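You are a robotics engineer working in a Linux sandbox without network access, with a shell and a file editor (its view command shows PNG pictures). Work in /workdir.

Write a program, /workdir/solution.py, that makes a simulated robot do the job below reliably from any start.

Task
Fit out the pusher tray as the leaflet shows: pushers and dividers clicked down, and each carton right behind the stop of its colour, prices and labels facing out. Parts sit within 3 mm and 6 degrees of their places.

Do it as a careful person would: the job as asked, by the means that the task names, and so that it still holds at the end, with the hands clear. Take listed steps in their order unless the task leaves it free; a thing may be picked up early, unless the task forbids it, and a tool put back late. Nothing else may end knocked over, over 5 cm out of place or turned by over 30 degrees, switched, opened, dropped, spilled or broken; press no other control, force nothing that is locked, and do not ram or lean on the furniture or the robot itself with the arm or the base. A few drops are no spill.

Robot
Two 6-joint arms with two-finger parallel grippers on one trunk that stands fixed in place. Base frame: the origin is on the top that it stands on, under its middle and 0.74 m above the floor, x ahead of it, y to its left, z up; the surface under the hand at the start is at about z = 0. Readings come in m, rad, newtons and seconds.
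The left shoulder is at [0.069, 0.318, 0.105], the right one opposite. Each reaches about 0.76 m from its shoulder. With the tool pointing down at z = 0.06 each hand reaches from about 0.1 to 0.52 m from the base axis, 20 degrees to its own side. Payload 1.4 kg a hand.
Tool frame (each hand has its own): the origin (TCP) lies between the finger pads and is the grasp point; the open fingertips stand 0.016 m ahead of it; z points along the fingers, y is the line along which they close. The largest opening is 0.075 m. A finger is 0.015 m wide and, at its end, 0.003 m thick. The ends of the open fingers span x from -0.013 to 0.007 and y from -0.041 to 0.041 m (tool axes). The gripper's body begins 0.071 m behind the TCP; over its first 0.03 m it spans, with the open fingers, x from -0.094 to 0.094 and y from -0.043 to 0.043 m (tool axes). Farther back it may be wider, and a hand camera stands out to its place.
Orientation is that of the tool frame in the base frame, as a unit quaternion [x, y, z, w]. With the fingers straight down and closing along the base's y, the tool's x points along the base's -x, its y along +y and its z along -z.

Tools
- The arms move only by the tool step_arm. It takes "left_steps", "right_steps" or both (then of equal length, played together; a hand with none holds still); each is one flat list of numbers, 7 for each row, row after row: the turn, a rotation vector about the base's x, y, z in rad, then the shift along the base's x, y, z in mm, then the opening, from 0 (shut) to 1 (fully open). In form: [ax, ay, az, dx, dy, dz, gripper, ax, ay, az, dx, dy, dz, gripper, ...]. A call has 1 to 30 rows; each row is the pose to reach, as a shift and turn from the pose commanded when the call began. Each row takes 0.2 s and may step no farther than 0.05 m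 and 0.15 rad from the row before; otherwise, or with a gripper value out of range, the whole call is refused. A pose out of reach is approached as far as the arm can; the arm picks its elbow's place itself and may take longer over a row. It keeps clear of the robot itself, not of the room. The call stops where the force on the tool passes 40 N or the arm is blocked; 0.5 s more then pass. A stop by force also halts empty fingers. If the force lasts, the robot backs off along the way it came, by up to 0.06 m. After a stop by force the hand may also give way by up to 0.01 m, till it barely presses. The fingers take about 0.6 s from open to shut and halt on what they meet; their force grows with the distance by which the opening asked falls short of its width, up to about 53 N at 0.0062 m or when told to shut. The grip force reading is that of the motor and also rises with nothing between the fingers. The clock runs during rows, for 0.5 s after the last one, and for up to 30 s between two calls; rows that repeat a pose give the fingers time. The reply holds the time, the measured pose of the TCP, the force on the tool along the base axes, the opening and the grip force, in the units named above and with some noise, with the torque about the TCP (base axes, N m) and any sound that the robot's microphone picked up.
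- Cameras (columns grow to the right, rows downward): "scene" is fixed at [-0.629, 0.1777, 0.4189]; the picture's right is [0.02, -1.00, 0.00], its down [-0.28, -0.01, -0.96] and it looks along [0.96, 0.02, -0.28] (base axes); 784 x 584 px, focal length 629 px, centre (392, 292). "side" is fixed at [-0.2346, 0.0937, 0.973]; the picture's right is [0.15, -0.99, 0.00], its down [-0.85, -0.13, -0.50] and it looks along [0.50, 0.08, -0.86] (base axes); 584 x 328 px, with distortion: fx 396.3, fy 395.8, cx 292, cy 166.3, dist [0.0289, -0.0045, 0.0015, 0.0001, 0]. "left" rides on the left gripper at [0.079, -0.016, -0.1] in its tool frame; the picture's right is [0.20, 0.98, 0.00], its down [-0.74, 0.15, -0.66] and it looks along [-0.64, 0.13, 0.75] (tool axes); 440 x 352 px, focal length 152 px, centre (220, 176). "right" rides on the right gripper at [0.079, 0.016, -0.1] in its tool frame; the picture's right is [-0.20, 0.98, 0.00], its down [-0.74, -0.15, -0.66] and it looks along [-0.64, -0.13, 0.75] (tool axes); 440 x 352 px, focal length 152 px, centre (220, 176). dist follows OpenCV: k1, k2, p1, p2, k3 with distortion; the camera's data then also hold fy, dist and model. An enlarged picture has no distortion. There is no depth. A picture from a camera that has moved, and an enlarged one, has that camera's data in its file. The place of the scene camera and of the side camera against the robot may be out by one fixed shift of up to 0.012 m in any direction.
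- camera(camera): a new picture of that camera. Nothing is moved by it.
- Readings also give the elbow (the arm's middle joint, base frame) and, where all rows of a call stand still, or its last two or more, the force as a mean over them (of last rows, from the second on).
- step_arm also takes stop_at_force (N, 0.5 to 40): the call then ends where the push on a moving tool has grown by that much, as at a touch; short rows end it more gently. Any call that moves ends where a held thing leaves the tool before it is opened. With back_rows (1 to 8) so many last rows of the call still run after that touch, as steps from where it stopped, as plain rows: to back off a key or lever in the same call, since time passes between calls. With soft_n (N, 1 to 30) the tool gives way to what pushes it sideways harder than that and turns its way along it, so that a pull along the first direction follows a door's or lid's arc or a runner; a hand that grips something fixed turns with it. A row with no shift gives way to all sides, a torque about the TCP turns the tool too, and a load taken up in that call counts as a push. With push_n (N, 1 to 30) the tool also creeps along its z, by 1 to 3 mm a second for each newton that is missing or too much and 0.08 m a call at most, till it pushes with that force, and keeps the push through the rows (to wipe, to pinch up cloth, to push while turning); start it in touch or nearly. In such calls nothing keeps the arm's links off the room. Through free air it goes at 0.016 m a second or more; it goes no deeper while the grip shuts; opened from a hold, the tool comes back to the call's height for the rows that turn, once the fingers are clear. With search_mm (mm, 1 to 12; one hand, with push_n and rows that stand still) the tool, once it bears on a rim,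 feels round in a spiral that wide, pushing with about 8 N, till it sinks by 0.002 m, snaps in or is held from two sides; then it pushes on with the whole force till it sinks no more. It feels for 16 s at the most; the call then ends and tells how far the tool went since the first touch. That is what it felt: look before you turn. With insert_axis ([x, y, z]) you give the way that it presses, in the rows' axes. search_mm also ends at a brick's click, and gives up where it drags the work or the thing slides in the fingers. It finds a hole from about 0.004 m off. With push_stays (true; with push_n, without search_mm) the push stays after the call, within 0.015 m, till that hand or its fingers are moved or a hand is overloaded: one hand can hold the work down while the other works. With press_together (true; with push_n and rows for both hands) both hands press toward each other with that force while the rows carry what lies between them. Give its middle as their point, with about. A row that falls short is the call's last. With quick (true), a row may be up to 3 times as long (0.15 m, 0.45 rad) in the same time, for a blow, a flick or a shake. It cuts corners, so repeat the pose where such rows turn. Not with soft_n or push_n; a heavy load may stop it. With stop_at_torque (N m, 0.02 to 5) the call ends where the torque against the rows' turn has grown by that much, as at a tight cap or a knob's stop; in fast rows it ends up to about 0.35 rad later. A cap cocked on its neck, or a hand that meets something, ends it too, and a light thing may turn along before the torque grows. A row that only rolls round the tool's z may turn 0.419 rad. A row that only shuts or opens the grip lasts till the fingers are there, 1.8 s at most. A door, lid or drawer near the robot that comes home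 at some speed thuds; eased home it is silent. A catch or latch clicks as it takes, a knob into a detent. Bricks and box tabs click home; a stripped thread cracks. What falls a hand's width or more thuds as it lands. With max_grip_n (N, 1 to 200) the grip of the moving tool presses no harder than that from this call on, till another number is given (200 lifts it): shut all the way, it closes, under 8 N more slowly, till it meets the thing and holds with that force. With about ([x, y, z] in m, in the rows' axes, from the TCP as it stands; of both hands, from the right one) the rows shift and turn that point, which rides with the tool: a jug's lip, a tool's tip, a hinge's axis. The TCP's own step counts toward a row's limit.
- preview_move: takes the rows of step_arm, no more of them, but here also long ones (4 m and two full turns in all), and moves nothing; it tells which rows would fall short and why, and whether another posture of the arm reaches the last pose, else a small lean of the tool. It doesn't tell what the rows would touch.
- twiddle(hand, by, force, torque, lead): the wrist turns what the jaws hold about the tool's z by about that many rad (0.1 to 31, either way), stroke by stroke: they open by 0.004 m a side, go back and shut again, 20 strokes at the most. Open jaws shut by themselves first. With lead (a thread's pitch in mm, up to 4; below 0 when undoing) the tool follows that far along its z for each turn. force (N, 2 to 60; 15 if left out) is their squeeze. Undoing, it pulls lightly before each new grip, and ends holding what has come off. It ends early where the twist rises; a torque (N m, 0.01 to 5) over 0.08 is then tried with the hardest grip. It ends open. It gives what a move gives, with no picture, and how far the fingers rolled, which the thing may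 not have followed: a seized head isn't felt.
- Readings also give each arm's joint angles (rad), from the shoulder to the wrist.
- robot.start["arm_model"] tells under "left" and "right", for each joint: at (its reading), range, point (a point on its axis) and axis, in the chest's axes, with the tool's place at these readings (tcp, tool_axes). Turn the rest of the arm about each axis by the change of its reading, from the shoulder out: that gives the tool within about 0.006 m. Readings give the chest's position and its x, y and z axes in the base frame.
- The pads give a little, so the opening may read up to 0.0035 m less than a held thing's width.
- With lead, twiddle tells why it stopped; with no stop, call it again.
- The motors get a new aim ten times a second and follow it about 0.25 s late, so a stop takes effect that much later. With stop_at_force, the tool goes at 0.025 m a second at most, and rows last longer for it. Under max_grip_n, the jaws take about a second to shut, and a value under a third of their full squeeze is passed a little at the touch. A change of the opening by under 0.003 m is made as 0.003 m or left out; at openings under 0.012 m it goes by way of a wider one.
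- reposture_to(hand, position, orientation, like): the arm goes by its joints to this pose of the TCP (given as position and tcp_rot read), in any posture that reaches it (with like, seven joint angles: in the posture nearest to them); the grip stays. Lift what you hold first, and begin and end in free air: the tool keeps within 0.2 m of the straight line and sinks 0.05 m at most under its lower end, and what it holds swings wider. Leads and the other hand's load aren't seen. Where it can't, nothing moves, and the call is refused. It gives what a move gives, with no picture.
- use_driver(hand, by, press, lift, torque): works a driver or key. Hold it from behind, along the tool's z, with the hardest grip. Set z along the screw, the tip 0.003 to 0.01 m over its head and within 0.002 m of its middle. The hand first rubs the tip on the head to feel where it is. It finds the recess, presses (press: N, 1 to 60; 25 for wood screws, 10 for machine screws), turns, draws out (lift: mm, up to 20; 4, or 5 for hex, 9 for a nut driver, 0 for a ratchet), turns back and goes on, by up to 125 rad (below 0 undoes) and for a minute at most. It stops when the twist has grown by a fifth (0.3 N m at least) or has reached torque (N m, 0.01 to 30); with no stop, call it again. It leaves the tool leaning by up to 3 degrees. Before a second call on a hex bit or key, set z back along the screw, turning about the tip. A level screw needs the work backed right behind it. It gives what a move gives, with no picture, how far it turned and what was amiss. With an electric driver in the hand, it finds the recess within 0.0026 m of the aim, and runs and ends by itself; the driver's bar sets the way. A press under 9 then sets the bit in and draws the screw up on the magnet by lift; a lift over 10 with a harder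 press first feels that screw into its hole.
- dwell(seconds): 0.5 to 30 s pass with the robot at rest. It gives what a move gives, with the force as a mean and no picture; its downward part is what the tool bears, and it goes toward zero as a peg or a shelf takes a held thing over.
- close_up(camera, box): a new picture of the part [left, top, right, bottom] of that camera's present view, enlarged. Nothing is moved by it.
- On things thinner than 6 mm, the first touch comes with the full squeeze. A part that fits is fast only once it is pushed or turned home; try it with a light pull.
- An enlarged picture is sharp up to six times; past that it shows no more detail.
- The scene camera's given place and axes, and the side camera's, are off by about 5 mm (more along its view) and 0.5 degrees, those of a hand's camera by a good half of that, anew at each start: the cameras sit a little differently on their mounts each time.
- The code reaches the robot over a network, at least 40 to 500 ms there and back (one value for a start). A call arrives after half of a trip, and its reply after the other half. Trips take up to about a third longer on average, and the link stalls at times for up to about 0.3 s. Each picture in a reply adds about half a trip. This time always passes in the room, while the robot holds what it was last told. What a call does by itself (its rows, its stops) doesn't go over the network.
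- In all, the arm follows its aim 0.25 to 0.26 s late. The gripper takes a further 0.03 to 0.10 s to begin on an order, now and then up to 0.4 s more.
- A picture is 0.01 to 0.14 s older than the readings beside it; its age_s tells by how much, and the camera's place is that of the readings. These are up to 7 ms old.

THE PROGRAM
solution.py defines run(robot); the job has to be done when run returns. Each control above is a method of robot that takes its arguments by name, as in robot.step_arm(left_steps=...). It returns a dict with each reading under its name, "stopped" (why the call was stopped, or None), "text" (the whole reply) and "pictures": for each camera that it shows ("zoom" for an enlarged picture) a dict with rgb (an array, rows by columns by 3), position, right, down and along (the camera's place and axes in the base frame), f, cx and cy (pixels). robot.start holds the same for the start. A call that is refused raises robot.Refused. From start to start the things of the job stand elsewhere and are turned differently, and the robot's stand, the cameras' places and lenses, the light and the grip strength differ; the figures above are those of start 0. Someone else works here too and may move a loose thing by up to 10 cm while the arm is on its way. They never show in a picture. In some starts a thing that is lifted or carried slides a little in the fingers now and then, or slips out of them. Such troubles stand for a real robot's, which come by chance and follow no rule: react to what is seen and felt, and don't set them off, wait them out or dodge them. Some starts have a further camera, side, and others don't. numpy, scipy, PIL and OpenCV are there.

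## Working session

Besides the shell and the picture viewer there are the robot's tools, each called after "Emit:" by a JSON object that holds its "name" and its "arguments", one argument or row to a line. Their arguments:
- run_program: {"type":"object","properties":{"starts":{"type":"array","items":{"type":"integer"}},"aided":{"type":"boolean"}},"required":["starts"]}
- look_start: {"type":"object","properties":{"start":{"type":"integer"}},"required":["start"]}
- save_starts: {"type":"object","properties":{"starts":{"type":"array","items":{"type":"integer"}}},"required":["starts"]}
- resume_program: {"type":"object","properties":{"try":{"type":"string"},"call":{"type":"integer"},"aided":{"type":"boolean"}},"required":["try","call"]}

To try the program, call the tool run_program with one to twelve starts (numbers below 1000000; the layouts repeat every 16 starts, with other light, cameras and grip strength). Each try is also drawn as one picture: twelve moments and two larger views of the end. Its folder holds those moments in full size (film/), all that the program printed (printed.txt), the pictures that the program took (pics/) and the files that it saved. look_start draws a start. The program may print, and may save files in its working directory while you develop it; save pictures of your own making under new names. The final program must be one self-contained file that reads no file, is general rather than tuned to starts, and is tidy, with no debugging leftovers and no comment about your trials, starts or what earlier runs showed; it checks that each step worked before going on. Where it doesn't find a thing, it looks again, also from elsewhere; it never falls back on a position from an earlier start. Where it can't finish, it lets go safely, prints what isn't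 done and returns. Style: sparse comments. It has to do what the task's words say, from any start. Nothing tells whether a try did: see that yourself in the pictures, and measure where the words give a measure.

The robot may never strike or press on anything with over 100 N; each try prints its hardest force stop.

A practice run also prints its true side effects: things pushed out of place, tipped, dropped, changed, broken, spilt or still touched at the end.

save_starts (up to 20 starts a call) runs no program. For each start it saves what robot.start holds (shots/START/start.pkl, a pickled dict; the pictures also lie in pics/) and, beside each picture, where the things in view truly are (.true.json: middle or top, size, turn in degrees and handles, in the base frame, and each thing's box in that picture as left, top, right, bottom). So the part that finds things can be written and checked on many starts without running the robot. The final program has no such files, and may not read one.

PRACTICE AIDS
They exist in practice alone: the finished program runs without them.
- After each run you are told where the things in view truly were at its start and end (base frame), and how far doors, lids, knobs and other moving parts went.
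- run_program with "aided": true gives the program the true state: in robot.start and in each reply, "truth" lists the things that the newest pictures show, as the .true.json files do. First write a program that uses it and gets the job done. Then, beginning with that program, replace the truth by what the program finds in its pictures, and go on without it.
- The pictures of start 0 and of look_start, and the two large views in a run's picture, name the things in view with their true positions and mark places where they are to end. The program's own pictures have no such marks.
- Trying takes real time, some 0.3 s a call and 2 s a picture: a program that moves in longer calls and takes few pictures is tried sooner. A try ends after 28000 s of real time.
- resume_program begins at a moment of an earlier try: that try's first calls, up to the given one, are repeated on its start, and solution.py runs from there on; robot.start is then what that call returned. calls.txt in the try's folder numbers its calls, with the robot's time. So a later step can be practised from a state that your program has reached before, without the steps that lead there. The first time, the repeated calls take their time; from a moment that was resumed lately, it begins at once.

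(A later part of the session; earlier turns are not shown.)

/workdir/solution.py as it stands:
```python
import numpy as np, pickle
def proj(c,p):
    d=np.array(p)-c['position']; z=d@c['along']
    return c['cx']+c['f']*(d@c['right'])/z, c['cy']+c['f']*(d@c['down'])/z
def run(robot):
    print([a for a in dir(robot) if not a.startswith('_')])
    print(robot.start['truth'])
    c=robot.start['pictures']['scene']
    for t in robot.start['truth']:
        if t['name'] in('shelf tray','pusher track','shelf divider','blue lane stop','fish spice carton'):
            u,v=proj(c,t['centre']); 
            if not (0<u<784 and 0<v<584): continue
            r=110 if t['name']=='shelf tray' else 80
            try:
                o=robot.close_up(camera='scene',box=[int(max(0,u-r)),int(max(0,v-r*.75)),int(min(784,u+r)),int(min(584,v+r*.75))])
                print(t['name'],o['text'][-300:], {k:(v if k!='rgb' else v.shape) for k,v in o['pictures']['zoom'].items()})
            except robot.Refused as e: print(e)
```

View /workdir/v/a.png

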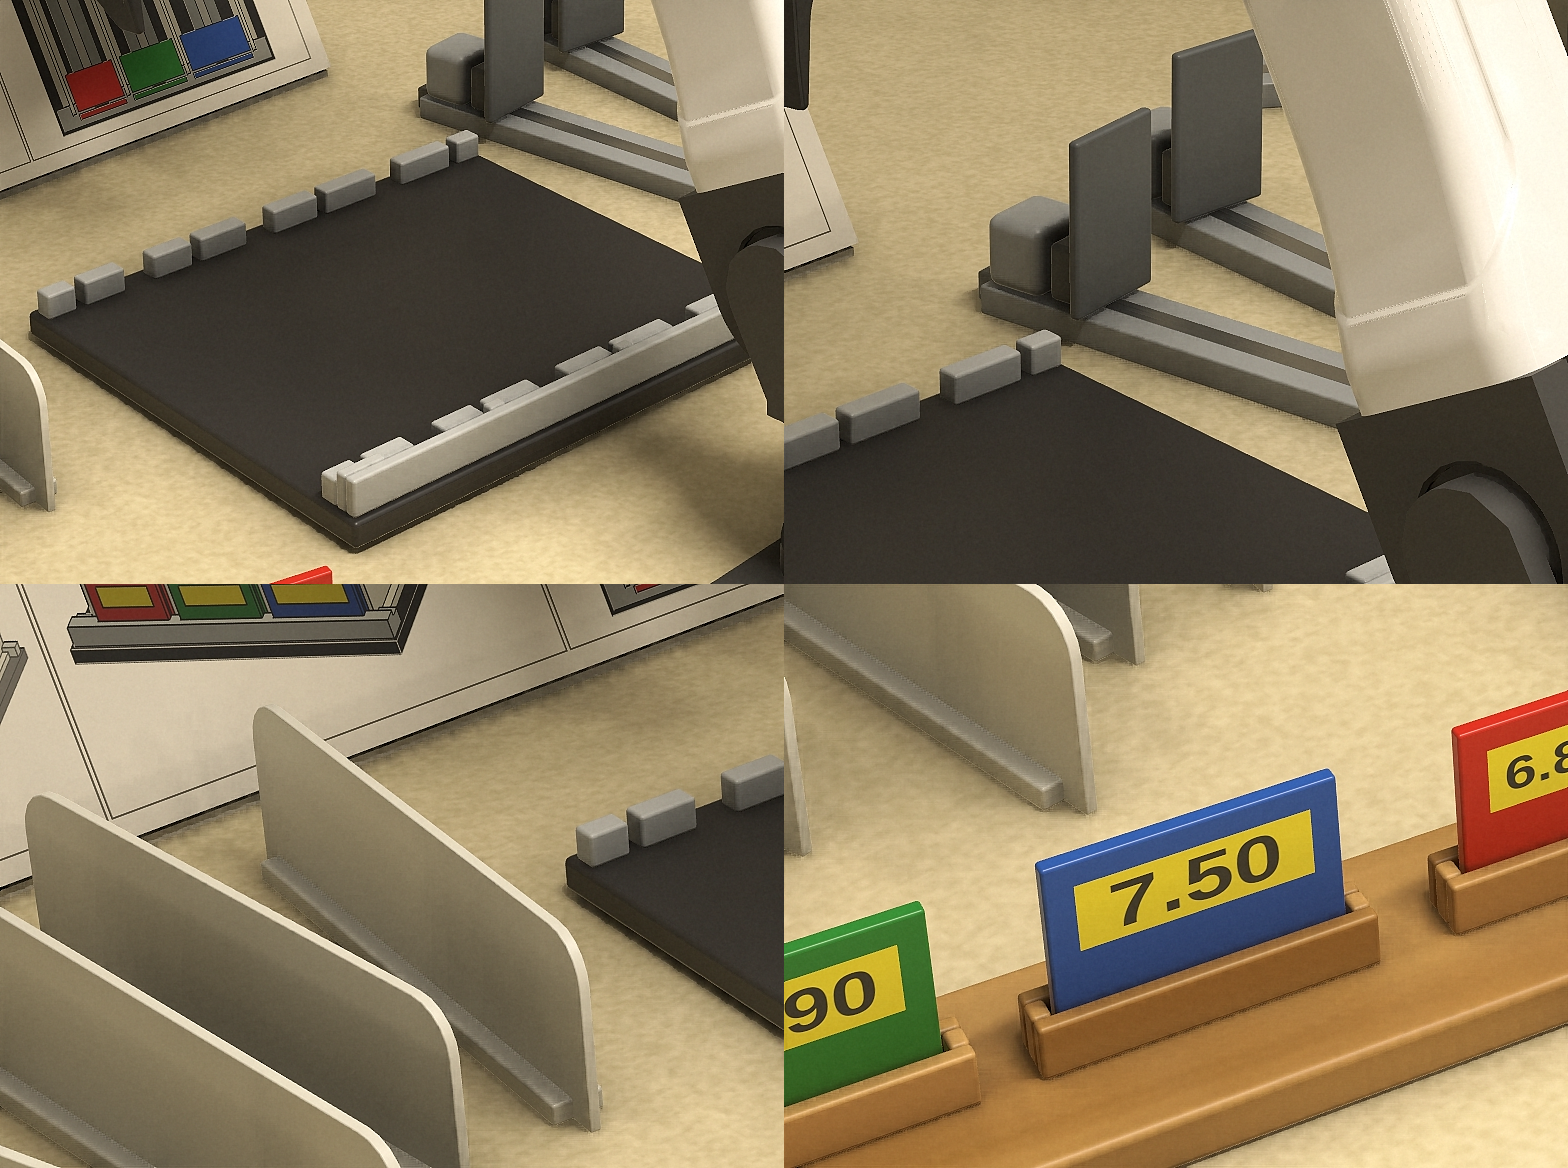

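View /workdir/v/b.png

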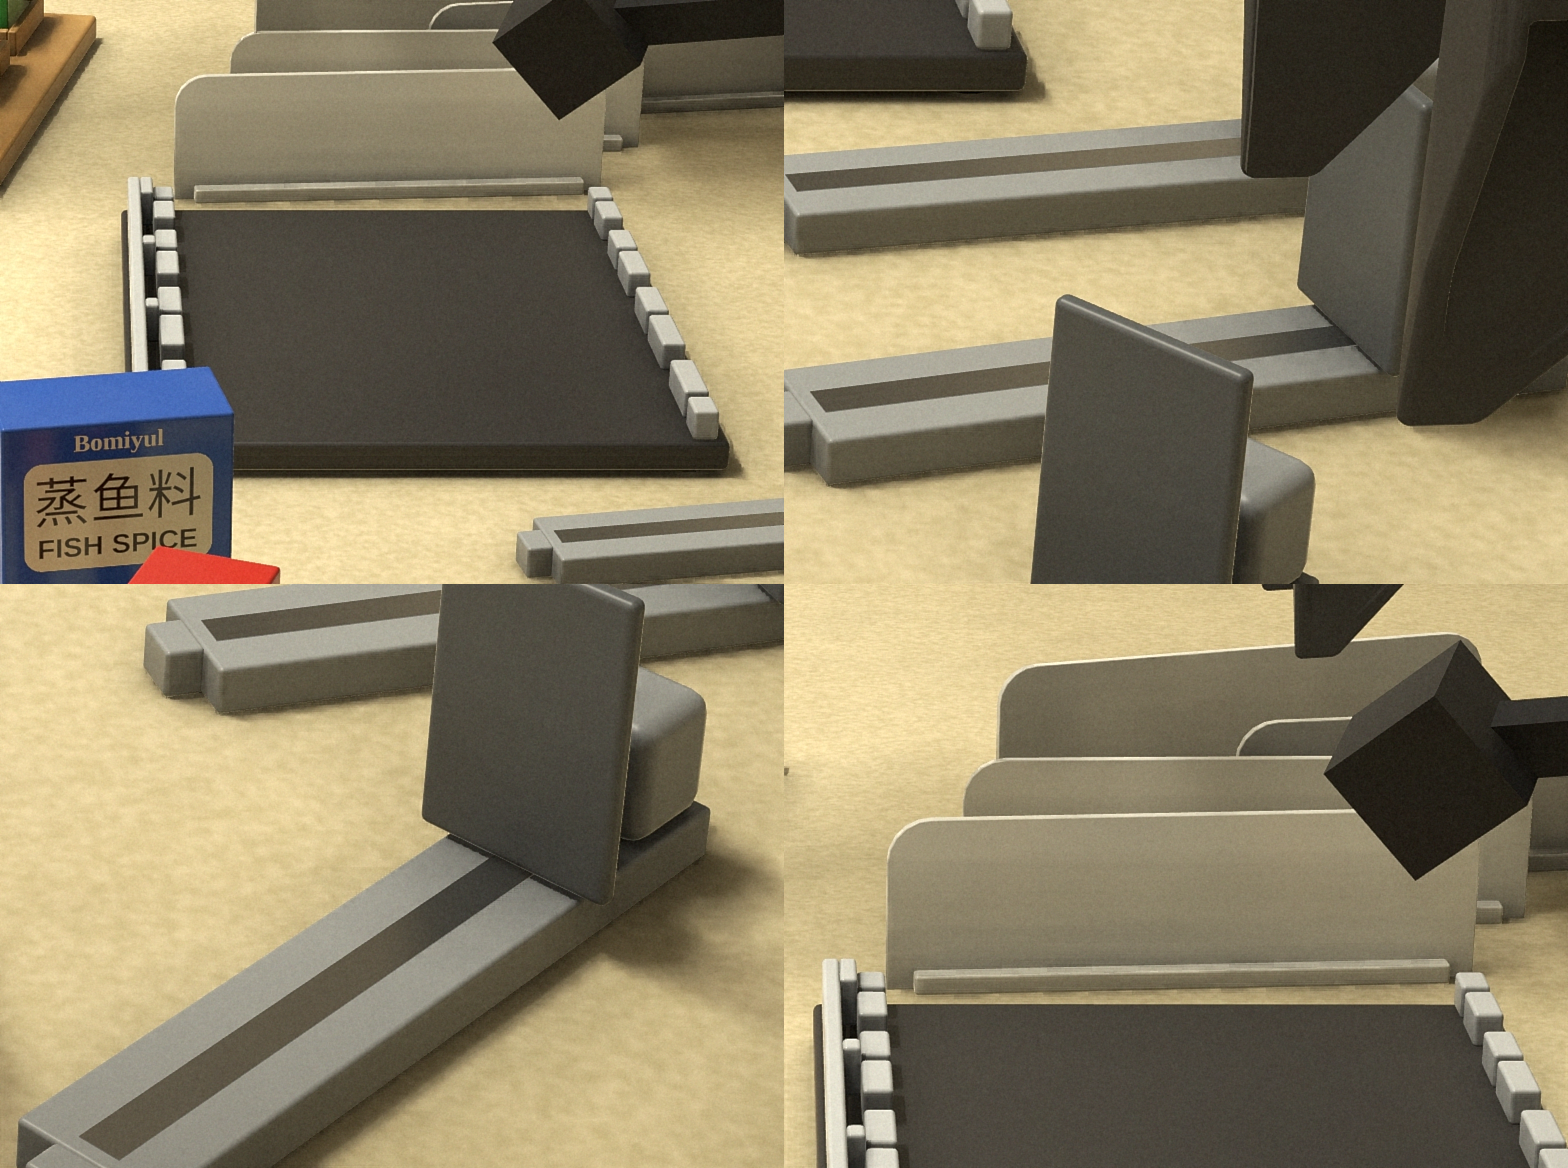

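View /workdir/runs/003_start13/film.png

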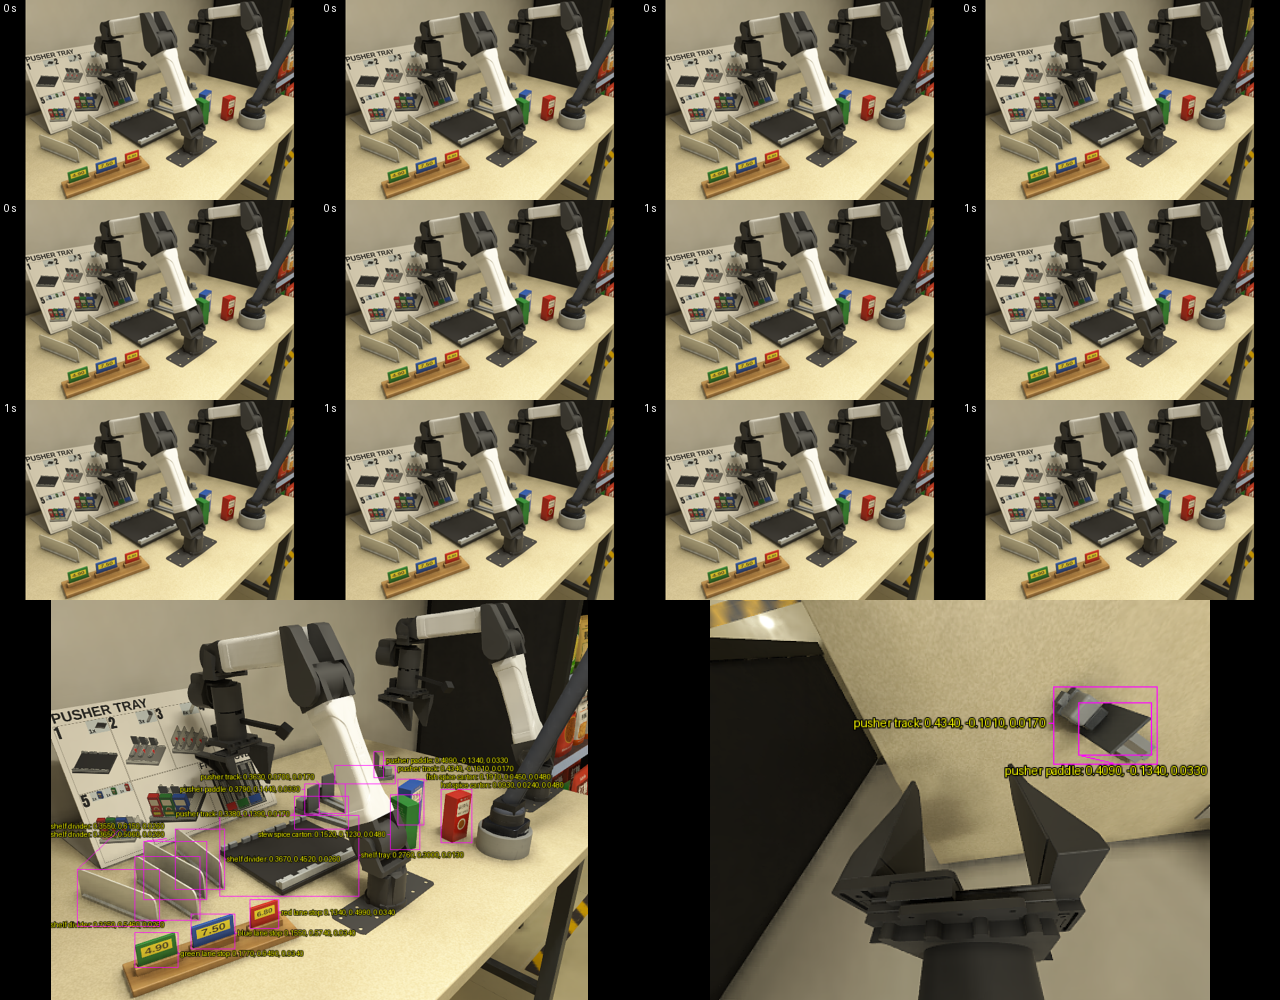

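```bash
cd /workdir; ls runs/003_start13/film; cat runs/003_start13/calls.txt | head -3; cat shots/15/pics/*.true.json | grep -o '{"name": "leaflet[^}]*}' | head -1;  cat shots/*/pics/*.true.json | grep -o '{"name": "stop holder[^}]*}' | head -1; cat shots/*/pics/*.true.json | grep -o '"name": "[^"]*"' | sort | uniq -c; cat shots/*/pics/*.true.json | grep -o '{"name": "shelf divider[^}]*"tilt": 9[^}]*}' | head -3; cat shots/*/pics/*.true.json | grep -o '"[a-z_]*":' | sort | uniq -c
```

```text
00_0s.png
01_0s.png
02_0s.png
03_0s.png
04_0s.png
05_0s.png
06_1s.png
07_1s.png
08_1s.png
09_1s.png
10_1s.png
11_1s.png
1 0.1 s close_up
2 0.1 s close_up
3 0.2 s close_up
{"name": "leaflet", "centre": [0.532, 0.397, 0.133], "size": [0.42, 0.193, 0.265], "yaw": -94.0, "tilt": 0, "foot_top_z": [0.0, 0.265], "box": [73, 124, 437, 352]}
{"name": "stop holder", "centre": [0.251, 0.593, 0.012], "size": [0.24, 0.06, 0.024], "yaw": -95.0, "tilt": 0, "foot_top_z": [0.0, 0.024], "box": [102, 107, 271, 180]}
     64 "name": "blue lane stop"
     64 "name": "fish spice carton"
     64 "name": "green lane stop"
     64 "name": "hot spice carton"
      4 "name": "leaflet"
     92 "name": "pusher paddle"
    192 "name": "pusher track"
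     64 "name": "red lane stop"
    256 "name": "shelf divider"
     64 "name": "shelf tray"
     64 "name": "stew spice carton"
     32 "name": "stop holder"
{"name": "shelf divider", "centre": [0.562, 0.214, 0.005], "size": [0.014, 0.174, 0.052], "yaw": -136.0, "tilt": 97, "foot_top_z": [-0.005, 0.015], "box": [57, 228, 89, 252]}
{"name": "shelf divider", "centre": [0.562, 0.214, 0.005], "size": [0.014, 0.174, 0.052], "yaw": -136.0, "tilt": 97, "foot_top_z": [-0.005, 0.015]}
{"name": "shelf divider", "centre": [0.562, 0.214, 0.005], "size": [0.014, 0.174, 0.052], "yaw": -136.0, "tilt": 97, "foot_top_z": [-0.005, 0.015], "box": [325, 333, 420, 359]}
     92 "axis":
    682 "box":
   1024 "centre":
    932 "foot_top_z":
     92 "moves":
   1024 "name":
     92 "now":
     92 "shut_open":
    932 "size":
     64 "things":
    932 "tilt":
     64 "time_s":
    932 "yaw":
```

```bash
mkdir -p /workdir/dev; cd /workdir; cat > dev/base0.py <<'EOF'
import numpy as np, pickle, time, os
from scipy.spatial.transform import Rotation as Rot
LOG=[]
def down(yaw):
    # yaw: heading of the tool's -x (the way the camera looks)
    c,s=np.cos(yaw),np.sin(yaw)
    return np.array([[-c,-s,0],[-s,c,0],[0,0,-1.]]).T
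class H:
    def __init__(s,robot,side):
        s.r,s.side=robot,side; s.upd(robot.start); s.g=1.0
    def upd(s,o,tag=''):
        s.o=o; s.p=np.array(o[s.side+'_position']); s.R=Rot.from_quat(o[s.side+'_tcp_rot']).as_matrix(); s.q=np.array(o[s.side+'_joint angles'])
        LOG.append((tag,s.side,{k:v for k,v in o.items() if k not in('pictures',)}))
    def rel(s,d,w=(0,0,0),n=None,hold=0,step=0.03,**k):
        d=np.array(d,float); w=np.array(w,float)
        n=n or int(max(1,np.ceil(np.linalg.norm(d)/step),np.ceil(np.linalg.norm(w)/0.12)))
        rows=[]
        for i in list(range(1,n+1))+[n]*hold: rows+=list(w*i/n)+list(1000*d*i/n)+[s.g]
        o=s.r.step_arm(**{s.side+'_steps':[float(x) for x in rows]},**k); s.upd(o,('rel',d,w,k)); return o
    def go(s,p,R,it=1,**k):
        for _ in range(it):
            o=s.rel(np.array(p)-s.p,Rot.from_matrix(R@s.R.T).as_rotvec(),**k)
        return o
    def rep(s,p,R,**k):
        o=s.r.reposture_to(hand=s.side,position=[float(x) for x in p],orientation=[float(x) for x in Rot.from_matrix(R).as_quat()],**k); s.upd(o,('rep',p,R)); return o
def proj(c,p):
    d=np.array(p)-c['position']; z=d@c['along']
    return c['cx']+c['f']*(d@c['right'])/z, c['cy']+c['f']*(d@c['down'])/z
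def zoom(robot,cam,u,v,k,W=440,Hh=352):
    w,h=W/k,Hh/k
    l=int(np.clip(u-w/2,0,W-w)); t=int(np.clip(v-h/2,0,Hh-h))
    return robot.close_up(camera=cam,box=[l,t,int(l+w),int(t+h)])['pictures']['zoom']
def save():
    pickle.dump(LOG,open('log.pkl','wb'))
EOF
cat dev/base0.py > solution.py; cat >> solution.py <<'EOF'
def run(robot):
    print(os.getcwd(), os.path.exists('/workdir/dev'))
    L=H(robot,'left')
    t=time.time()
    o=L.rel([0,0,0.02]); print(o['text'], list(o), list(o.get('pictures',{})), time.time()-t)
    o=L.rep([0.2,0.55,0.14],down(1.0)); print(o['text'][-200:],L.p, time.time()-t)
    c=robot.camera(camera='scene')['pictures']['scene']
    for p in ([.226,.307,0],[.14,.34,.02],[.14,.26,.02],[.31,.34,.02],[.31,.26,.02],[.342,-.094,0.01]):
        u,v=proj(c,p); zoom(robot,'scene',u,v,5.9,784,584)
    u,v=proj(c,[.52,.397,.133]); zoom(robot,'scene',u,v,2.8,784,584)
    print(time.time()-t)
    o=L.rep([0.25,0.31,0.13],down(0)); print(L.p)
    c=robot.camera(camera='left')['pictures']['left']
    z=zoom(robot,'left',220,88,2); print(z['rgb'].shape,z['f'])
    print(time.time()-t)
    save()
EOF
```

```text
(no output)
```

Emit:
{"name": "run_program", "arguments": {
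  "starts": [15],
  "aided": true
}}

```text
start 15: the program ran to its end; ended at 6 s after 13 calls; force stops 0; side effects: none; picture: runs/004_start15/film.png
truly, at the start (base frame, m): shelf tray middle [0.226, 0.307, 0.013], turned -93.0 degrees; red lane stop middle [0.163, 0.512, 0.034], turned -91.0 degrees; hot spice carton middle [0.136, 0.023, 0.048], turned -62.0 degrees; green lane stop middle [0.165, 0.668, 0.034], turned -91.0 degrees; stew spice carton middle [0.183, 0.14, 0.048], turned -87.0 degrees; blue lane stop middle [0.164, 0.59, 0.034], turned -91.0 degrees; fish spice carton middle [0.074, 0.133, 0.048], turned -113.0 degrees; pusher track middle [0.362, 0.123, 0.017], turned -93.0 degrees; pusher track middle [0.333, 0.064, 0.017], turned -88.0 degrees; pusher track middle [0.342, -0.094, 0.017], turned -151.0 degrees; shelf divider middle [0.302, 0.451, 0.026], turned -96.0 degrees; shelf divider middle [0.307, 0.51, 0.026], turned -97.0 degrees; shelf divider middle [0.309, 0.564, 0.026], turned -92.0 degrees; shelf divider middle [0.295, 0.654, 0.026], turned -69.0 degrees; leaflet middle [0.532, 0.397, 0.133], turned -94.0 degrees; pusher paddle middle [0.403, 0.121, 0.033], slid to 0.0002 (shut 0.0, open 0.114)
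truly, at the end (base frame, m): shelf tray middle [0.226, 0.307, 0.013], turned -93.0 degrees; red lane stop middle [0.163, 0.512, 0.034], turned -91.0 degrees; hot spice carton middle [0.136, 0.023, 0.048], turned -62.0 degrees; green lane stop middle [0.165, 0.668, 0.034], turned -91.0 degrees; stew spice carton middle [0.183, 0.14, 0.048], turned -87.0 degrees; blue lane stop middle [0.164, 0.59, 0.034], turned -91.0 degrees; fish spice carton middle [0.074, 0.133, 0.048], turned -113.0 degrees; pusher track middle [0.362, 0.123, 0.017], turned -93.0 degrees; pusher track middle [0.333, 0.064, 0.017], turned -88.0 degrees; pusher track middle [0.342, -0.094, 0.017], turned -151.0 degrees; shelf divider middle [0.302, 0.451, 0.026], turned -96.0 degrees; shelf divider middle [0.307, 0.51, 0.026], turned -97.0 degrees; shelf divider middle [0.309, 0.564, 0.026], turned -92.0 degrees; shelf divider middle [0.295, 0.654, 0.026], turned -69.0 degrees; pusher paddle middle [0.362, -0.13, 0.033], slid to 0.0002 (shut 0.0, open 0.114); pusher paddle middle [0.403, 0.121, 0.033], slid to 0.0002 (shut 0.0, open 0.114)
truly, parts that move: pusher paddle slides from 0 (shut) to 114 (open) mm: 0.2 at the start, 0.2 to 0.2 on the way, 0.2 at the end
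/workdir/runs/004_start15 True
clock: 0.8
left_position: [0.4046, 0.292, 0.1345]
left_tcp_rot: [-0.003, 1.0, -0.011, 0.016]
left_contact_force: [-2.7, -0.2, -1.7]
left_wrist_torque: [0.01, -0.07, 0.05]
left_finger_gap: 0.075
left_grasp_force: 0.0
left_joint angles: [0.01, 0.435, 0.0, 1.251, 1.424, 1.548, 0.017]
left_elbow: [0.191, 0.2991, 0.3449]
right_position: [0.4001, -0.2926, 0.123]
right_tcp_rot: [0.003, 1.0, 0.009, -0.003]
right_contact_force: [0.3, -0.2, -0.5]
right_wrist_torque: [0.02, -0.01, 0.04]
right_finger_gap: 0.075
right_grasp_force: 0.1
right_joint angles: [0.01, 0.445, 0.0, 1.29, 1.412, 1.553, 0.016]
right_elbow: [0.1939, -0.299, 0.343]
left joints allow a turn about the tool's z of: [2.094, -2.094]
chest position: [0.0002, 0.0, 0.1051]
chest axes: [[1.0, 0.0, 0.0], [0.0, 1.0, 0.0], [0.0, 0.0, 1.0]] ['stopped', 'text', 'clock', 'left_position', 'left_tcp_rot', 'left_contact_force', 'left_wrist_torque', 'left_finger_gap', 'left_grasp_force', 'left_joint angles', 'left_elbow', 'right_position', 'right_tcp_rot', 'right_contact_force', 'right_wrist_torque', 'right_finger_gap', 'right_grasp_force', 'right_joint angles', 'right_elbow', "left joints allow a turn about the tool's z of", 'chest position', 'chest axes', 'truth', 'pictures'] [] 0.8127057552337646
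angles: [0.01, 0.445, 0.0, 1.29, 1.412, 1.553, 0.016]
right_elbow: [0.194, -0.2979, 0.3429]
chest position: [0.0002, 0.0, 0.1051]
chest axes: [[1.0, 0.0002, 0.0], [-0.0002, 1.0, 0.0], [0.0, 0.0, 1.0]] [0.2021 0.5498 0.1372] 2.3012852668762207
7.82662558555603
[0.2489 0.3079 0.1311]
(352, 440, 3) 304.5
10.179810523986816
```

```bash
cd /workdir; cat > dev/tile.py <<'EOF'
import sys,glob
from PIL import Image, ImageDraw
def tile(files,out,cols=2,scale=1.0):
    ims=[Image.open(f).convert('RGB') for f in files]
    w=int(max(i.width for i in ims)*scale);h=int(max(i.height for i in ims)*scale)
    im=Image.new('RGB',(w*cols,h*((len(ims)+cols-1)//cols)))
    for i,x in enumerate(ims):
        if scale!=1: x=x.resize((int(x.width*scale),int(x.height*scale)),Image.LANCZOS)
        im.paste(x,((i%cols)*w,(i//cols)*h)); ImageDraw.Draw(im).text(((i%cols)*w+2,(i//cols)*h+2),files[i].split('/')[-1][:-4],fill=(255,0,255))
    im.save(out)
if __name__=='__main__':
    tile(sys.argv[4:],sys.argv[1],int(sys.argv[2]),float(sys.argv[3]))
EOF
ls runs/004_start15/pics/*.png; cd runs/004_start15/pics; python3 /workdir/dev/tile.py /workdir/v/a.png 2 1 002_zoom.png 007_zoom.png 008_zoom.png 009_left.png; ps aux --sort=-%cpu | head -5
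```

```text
runs/004_start15/pics/000_left.png
runs/004_start15/pics/000_right.png
runs/004_start15/pics/000_scene.png
runs/004_start15/pics/000_side.png
runs/004_start15/pics/003_scene.png
runs/004_start15/pics/004_zoom.png
runs/004_start15/pics/005_zoom.png
runs/004_start15/pics/006_zoom.png
runs/004_start15/pics/007_zoom.png
runs/004_start15/pics/008_zoom.png
runs/004_start15/pics/009_zoom.png
runs/004_start15/pics/010_zoom.png
runs/004_start15/pics/012_left.png
runs/004_start15/pics/013_zoom.png
USER       PID %CPU %MEM    VSZ   RSS TTY      STAT START   TIME COMMAND
root       755  0.1  0.0      0     0 ?        I    14:04   0:00 [kdamond.0]
root         1  0.1  0.3  64648 12636 ?        S<Ll 09:45   0:24 /process_api --firecracker-init --addr 0.0.0.0:2024 --max-ws-buffer-size 32768 --block-local-connections --log-vsock-port 5002 --control-vsock-port 5001 --listen-vsock-port 2024 --tcp-readiness-only --auth-required
root      1110  0.0  0.0      0     0 ?        I    14:07   0:00 [kworker/0:2-virtio_vsock]Traceback (most recent call last):
  File "/workdir/dev/tile.py", line 12, in <module>
    tile(sys.argv[4:],sys.argv[1],int(sys.argv[2]),float(sys.argv[3]))
    ~~~~^^^^^^^^^^^^^^^^^^^^^^^^^^^^^^^^^^^^^^^^^^^^^^^^^^^^^^^^^^^^^^
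  File "/workdir/dev/tile.py", line 4, in tile
    ims=[Image.open(f).convert('RGB') for f in files]
         ~~~~~~~~~~^^^
    fp = builtins.open(filename, "rb")
FileNotFoundError: [Errno 2] No such file or directory: '002_zoom.png'
```

View /workdir/v/a.png

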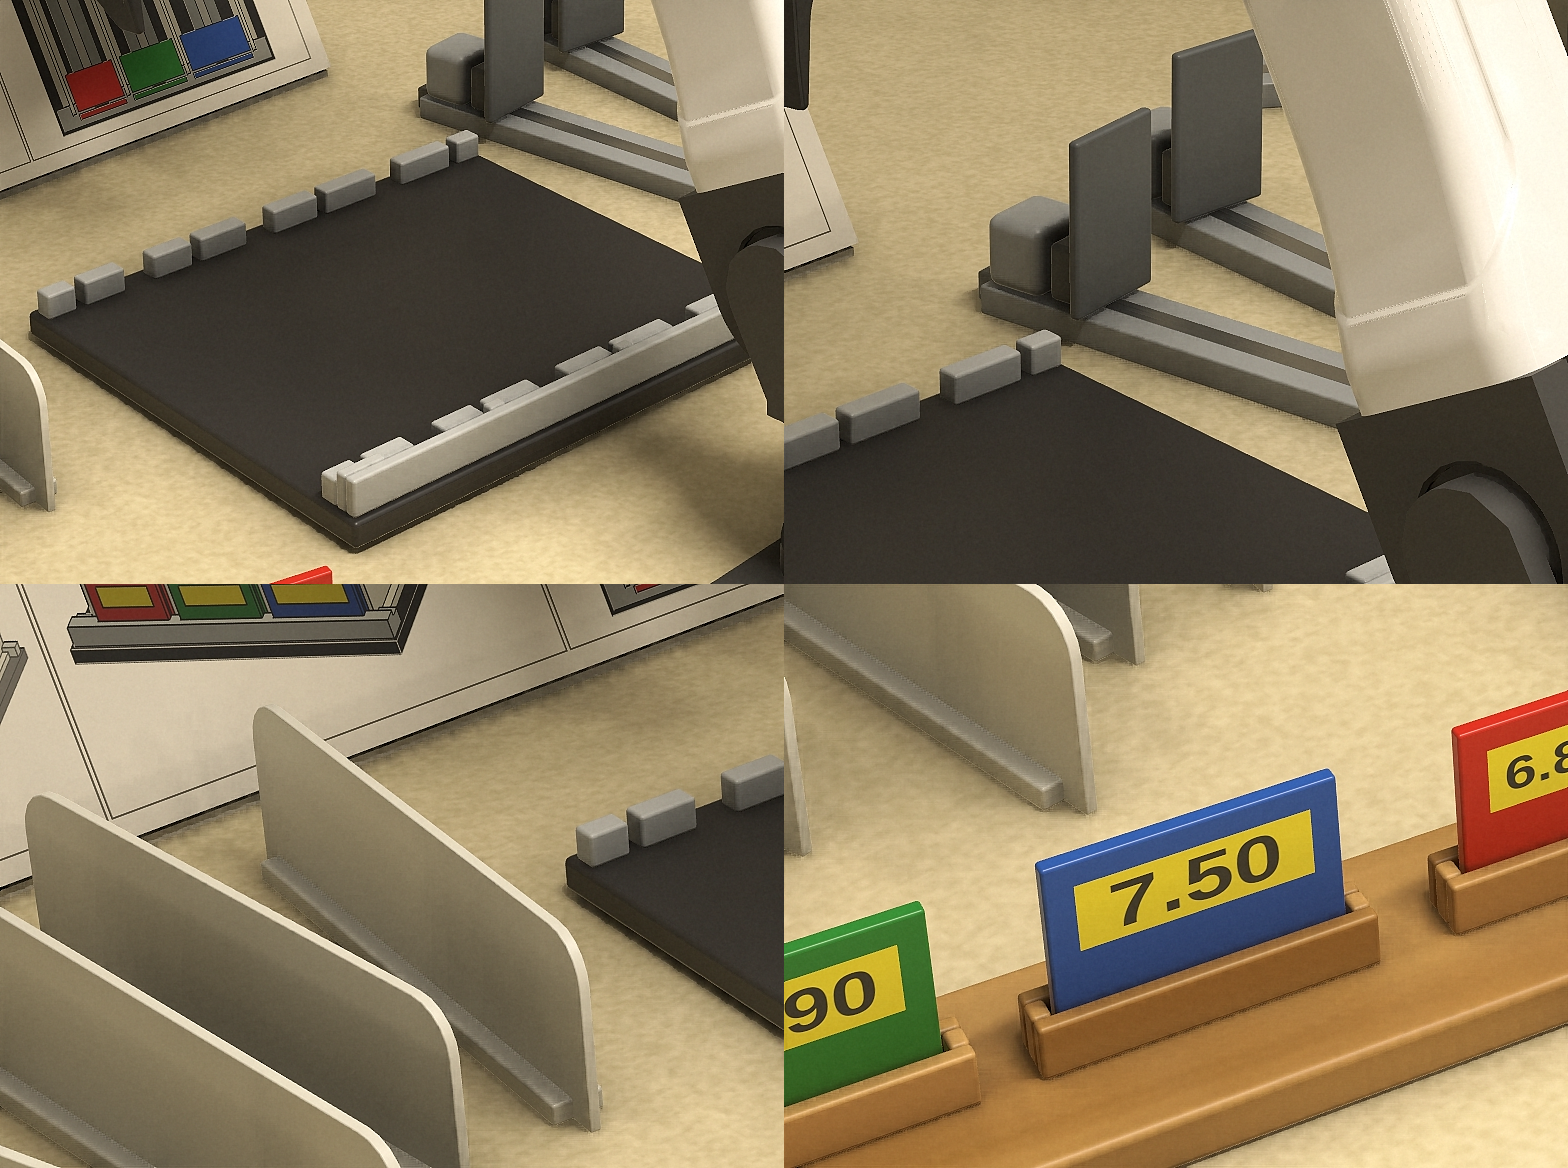

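```bash
cd /workdir/runs/004_start15/pics; python3 /workdir/dev/tile.py /workdir/v/c.png 2 1 004_zoom.png 009_zoom.png 010_zoom.png 012_left.png
```

```text
(no output)
```

View /workdir/v/c.png

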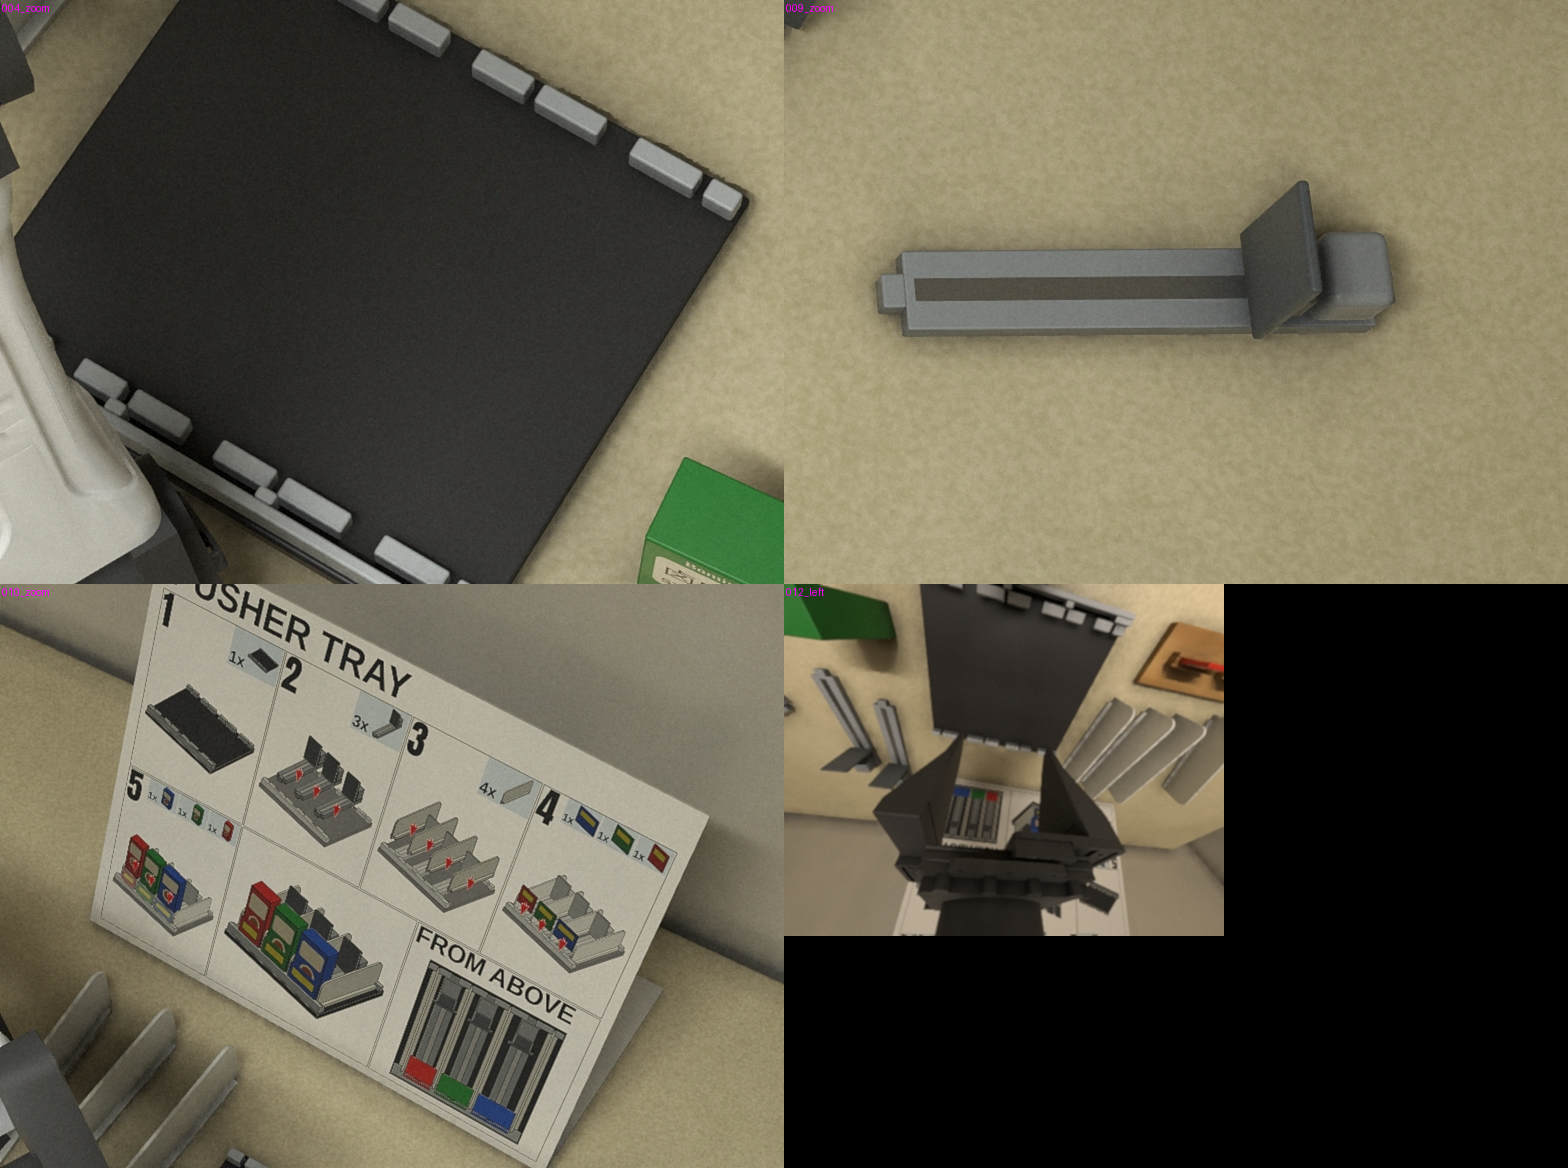

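```bash
cd /workdir; cat > dev/rect.py <<'EOF'
import json,cv2,numpy as np
def load(f):
    c=json.load(open(f[:-4]+'.json')); c={k:(np.array(v) if isinstance(v,list) else v) for k,v in c.items()}
    c['rgb']=cv2.imread(f)[...,::-1].copy(); return c
def rect(c,o,ex,ey,xr,yr,s=6000,grid=0.01):
    xs=np.arange(xr[0],xr[1],1/s); ys=np.arange(yr[1],yr[0],-1/s)
    X,Y=np.meshgrid(xs,ys); P=np.array(o)+X[...,None]*ex+Y[...,None]*ey-c['position']
    z=P@c['along']; u=c['cx']+c['f']*(P@c['right'])/z-.5; v=c['cy']+c['f']*(P@c['down'])/z-.5
    im=cv2.remap(c['rgb'],u.astype('f4'),v.astype('f4'),cv2.INTER_CUBIC)
    return im
def ticks(im,xr,yr,s,g=10):
    im=im.copy()
    for x in range(int(np.ceil(xr[0]*1000/g))*g,int(xr[1]*1000)+1,g):
        u=int(round((x/1000-xr[0])*s)); cv2.line(im,(u,0),(u,12),(255,0,255),1); cv2.putText(im,str(x),(u-10,24),0,.35,(255,0,255))
    for y in range(int(np.ceil(yr[0]*1000/g))*g,int(yr[1]*1000)+1,g):
        v=int(round((yr[1]-y/1000)*s)); cv2.line(im,(0,v),(12,v),(255,0,255),1); cv2.putText(im,str(y),(14,v+4),0,.35,(255,0,255))
    return im
def ax(yaw):
    a=np.radians(yaw); return np.array([np.cos(a),np.sin(a),0]),np.array([-np.sin(a),np.cos(a),0])
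EOF
python3 - <<'EOF'
import sys; sys.path.insert(0,'dev')
from rect import *
d='runs/004_start15/pics/'
ex,ey=ax(-93); out=[]
xr=(-.12,.12)
for f,yr in (('007',(.07,.11)),('008',(.07,.11)),('005',(-.11,-.065)),('006',(-.11,-.065))):
    out.append(ticks(rect(load(d+f+'_zoom.png'),[.226,.307,.022],ex,ey,xr,yr),xr,yr,6000))
ex,ey=ax(-151+90)
for z in (.012,):
    out.append(ticks(rect(load(d+'009_zoom.png'),[.342,-.094,z],ex,ey,xr,(-.025,.025)),xr,(-.025,.025),6000))
cv2.imwrite('v/a.png',np.vstack(out)[...,::-1])
EOF
```

```text
(no output)
```

View /workdir/v/a.png

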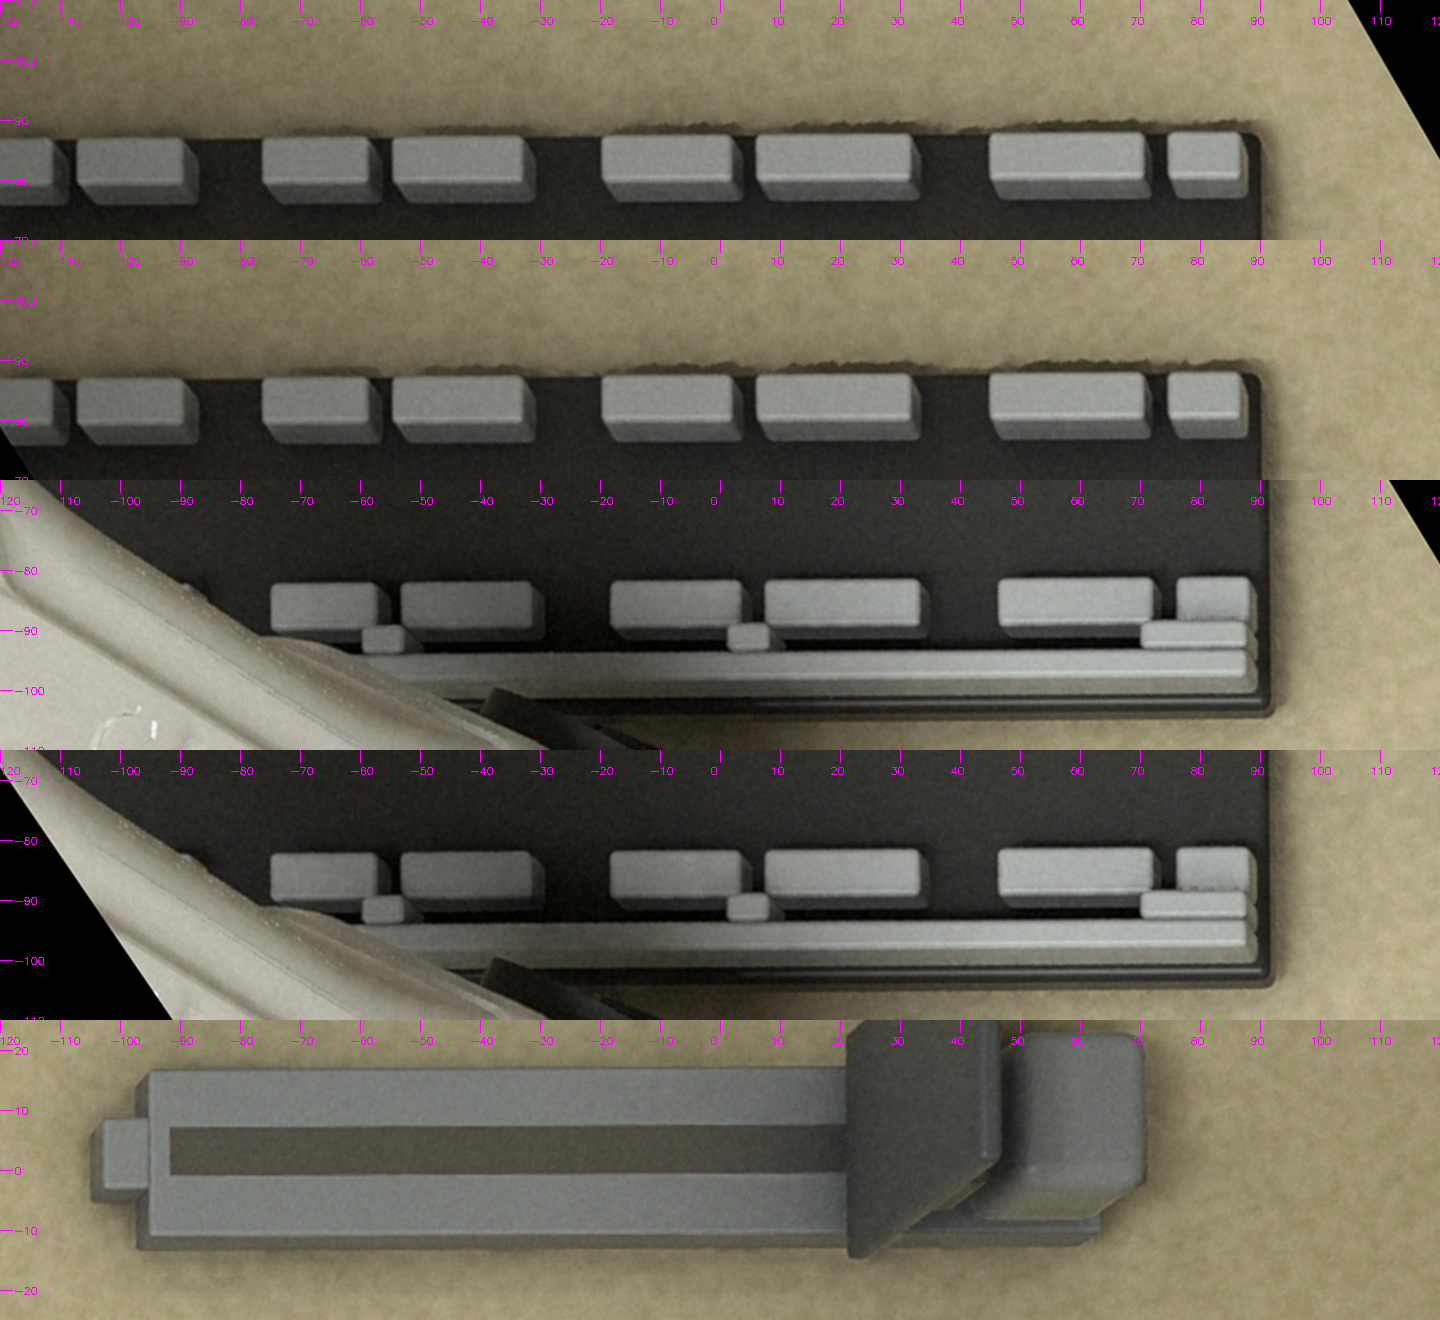

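```bash
cd /workdir; cat > dev/kin0.py <<'EOF'
SH_R,SH_Z,L1,L2,L3,BEND=0.02,0.1052,0.264,0.2522,0.074,0.2403
TCPO=np.array([0.044,0,0.1663])
QLO=np.array([-2.5,-1.53,0.035,-1.535,0.035,-2.05]);QHI=np.array([2.5,2.05,3.05,1.535,3.106,2.05])
def Rz(a): c,s=np.cos(a),np.sin(a); return np.array([[c,-s,0],[s,c,0],[0,0,1.]])
def Ry(a): c,s=np.cos(a),np.sin(a); return np.array([[c,0,s],[0,1,0],[-s,0,c]])
def Rx(a): c,s=np.cos(a),np.sin(a); return np.array([[1,0,0],[0,c,-s],[0,s,c]])
def fk(side,q):
    # q: heading, shoulder, elbow, pitch, side tilt, roll (right arm's signs)
    b=np.array([.06,.3 if side=='left' else -.3,0])
    a1,a2,a3=q[1],q[1]+q[2]-BEND,q[1]+q[2]+q[3]
    w=np.array([SH_R+L1*np.sin(a1)+L2*np.sin(a2)+L3*np.sin(a3),0,SH_Z+L1*np.cos(a1)+L2*np.cos(a2)+L3*np.cos(a3)])
    R=Rz(q[0])@Ry(a3)@Rx(q[4]-np.pi/2)@Rz(q[5])
    return b+Rz(q[0])@w+R@TCPO,R
def ik(side,p,R):
    b=np.array([.06,.3 if side=='left' else -.3,0])
    w=p-R@TCPO-b; h=np.arctan2(w[1],w[0]); M=Rz(-h)@R
    a3=np.arctan2(M[0,2],M[2,2])%(2*np.pi); t=-np.arcsin(M[1,2]); roll=np.arctan2(M[1,0],M[1,1])
    r=np.hypot(w[0],w[1])-SH_R-L3*np.sin(a3); z=w[2]-SH_Z-L3*np.cos(a3)
    c=(r*r+z*z-L1*L1-L2*L2)/(2*L1*L2)
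    if abs(c)>1: return None
    e=np.arccos(c); a1=np.arctan2(r,z)-np.arctan2(L2*np.sin(e),L1+L2*c)
    q=np.array([h,a1,e+BEND,a3-a1-e-BEND,t+np.pi/2,roll])
    return q if np.all(q>QLO) and np.all(q<QHI) else None
def q6(side,j):
    j=np.array(j)[[0,1,3,4,5,6]].copy()
    if side=='left': j[0]*=-1; j[4]=np.pi-j[4]; j[5]*=-1
    return j
EOF
python3 - <<'EOF'
exec(open('dev/base0.py').read()+open('dev/kin0.py').read())
for s in (0,5,10,12):
  d=pickle.load(open(f'shots/{s}/start.pkl','rb'))
  for side in('left','right'):
    q=q6(side,d[side+'_joint angles']); p,R=fk(side,q); Rm=Rot.from_quat(d[side+'_tcp_rot']).as_matrix()
    print(s,side,np.round(1000*(p-d[side+'_position']),1),np.round(Rot.from_matrix(R@Rm.T).as_rotvec(),4),np.round(ik(side,p,R)-q,5), d['chest position'], d['arm_model'][side]['point'][0])
    c=d['pictures'][side]; print('   cam',np.round(Rm.T@(c['position']-d[side+'_position']),4),np.round(Rm.T@c['along'],3),np.round(Rm.T@c['right'],3))
EOF
```

```text
0 left [-0.2  0.5  0.8] [ 0.0036 -0.0011  0.001 ] [ 0. -0.  0. -0.  0.  0.] [0.0001, -0.0, 0.1052] [0.06, 0.3, -0.0409]
   cam [ 0.0785 -0.0166 -0.1004] [-0.642  0.132  0.755] [0.201 0.98  0.   ]
0 right [-0.5 -0.   0.2] [0.0008 0.0007 0.001 ] [-0. -0.  0.  0.  0. -0.] [0.0001, -0.0, 0.1052] [0.06, -0.3, -0.0409]
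   cam [ 0.0788  0.016  -0.1012] [-0.643 -0.133  0.754] [-0.203  0.979  0.   ]
5 left [-0.1 -0.2  0.1] [-0.0013 -0.0014 -0.    ] [ 0. -0.  0.  0.  0.  0.] [0.0001, 0.0, 0.1051] [0.06, 0.3, -0.0409]
   cam [ 0.0786 -0.0165 -0.1001] [-0.645  0.134  0.752] [ 0.203  0.979 -0.   ]
5 right [ 0.1 -0.3 -0.3] [-0.0002  0.0007 -0.001 ] [ 0. -0.  0. -0.  0.  0.] [0.0001, 0.0, 0.1051] [0.06, -0.3, -0.0409]
   cam [ 0.0786  0.0161 -0.1013] [-0.645 -0.132  0.753] [-0.203  0.979 -0.002]
10 left [-0.   0.5  0.1] [-0.0009  0.0017  0.0019] [ 0. -0.  0. -0.  0.  0.] [0.0001, 0.0, 0.1049] [0.06, 0.3, -0.0409]
   cam [ 0.079  -0.0163 -0.1006] [-0.64   0.131  0.757] [0.203 0.979 0.002]
10 right [-0.2  0.1  0.1] [-0.      0.0006 -0.0006] [-0. -0.  0. -0.  0. -0.] [0.0001, 0.0, 0.1049] [0.06, -0.3, -0.0409]
   cam [ 0.0779  0.0165 -0.1016] [-0.641 -0.136  0.756] [-0.205  0.979  0.003]
12 left [-0.4 -0.3 -0.2] [-0.0014  0.0034  0.0009] [ 0. -0.  0. -0.  0.  0.] [-0.0, -0.0002, 0.1048] [0.06, 0.3, -0.0409]
   cam [ 0.0789 -0.0164 -0.1004] [-0.642  0.133  0.755] [ 0.202  0.979 -0.001]
12 right [-0.3  0.1  0.2] [-0.0003  0.0006 -0.0001] [ 0. -0.  0. -0.  0.  0.] [-0.0, -0.0002, 0.1048] [0.06, -0.3, -0.0409]
   cam [ 0.0789  0.0164 -0.1015] [-0.643 -0.134  0.754] [-0.204  0.979 -0.   ]
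```

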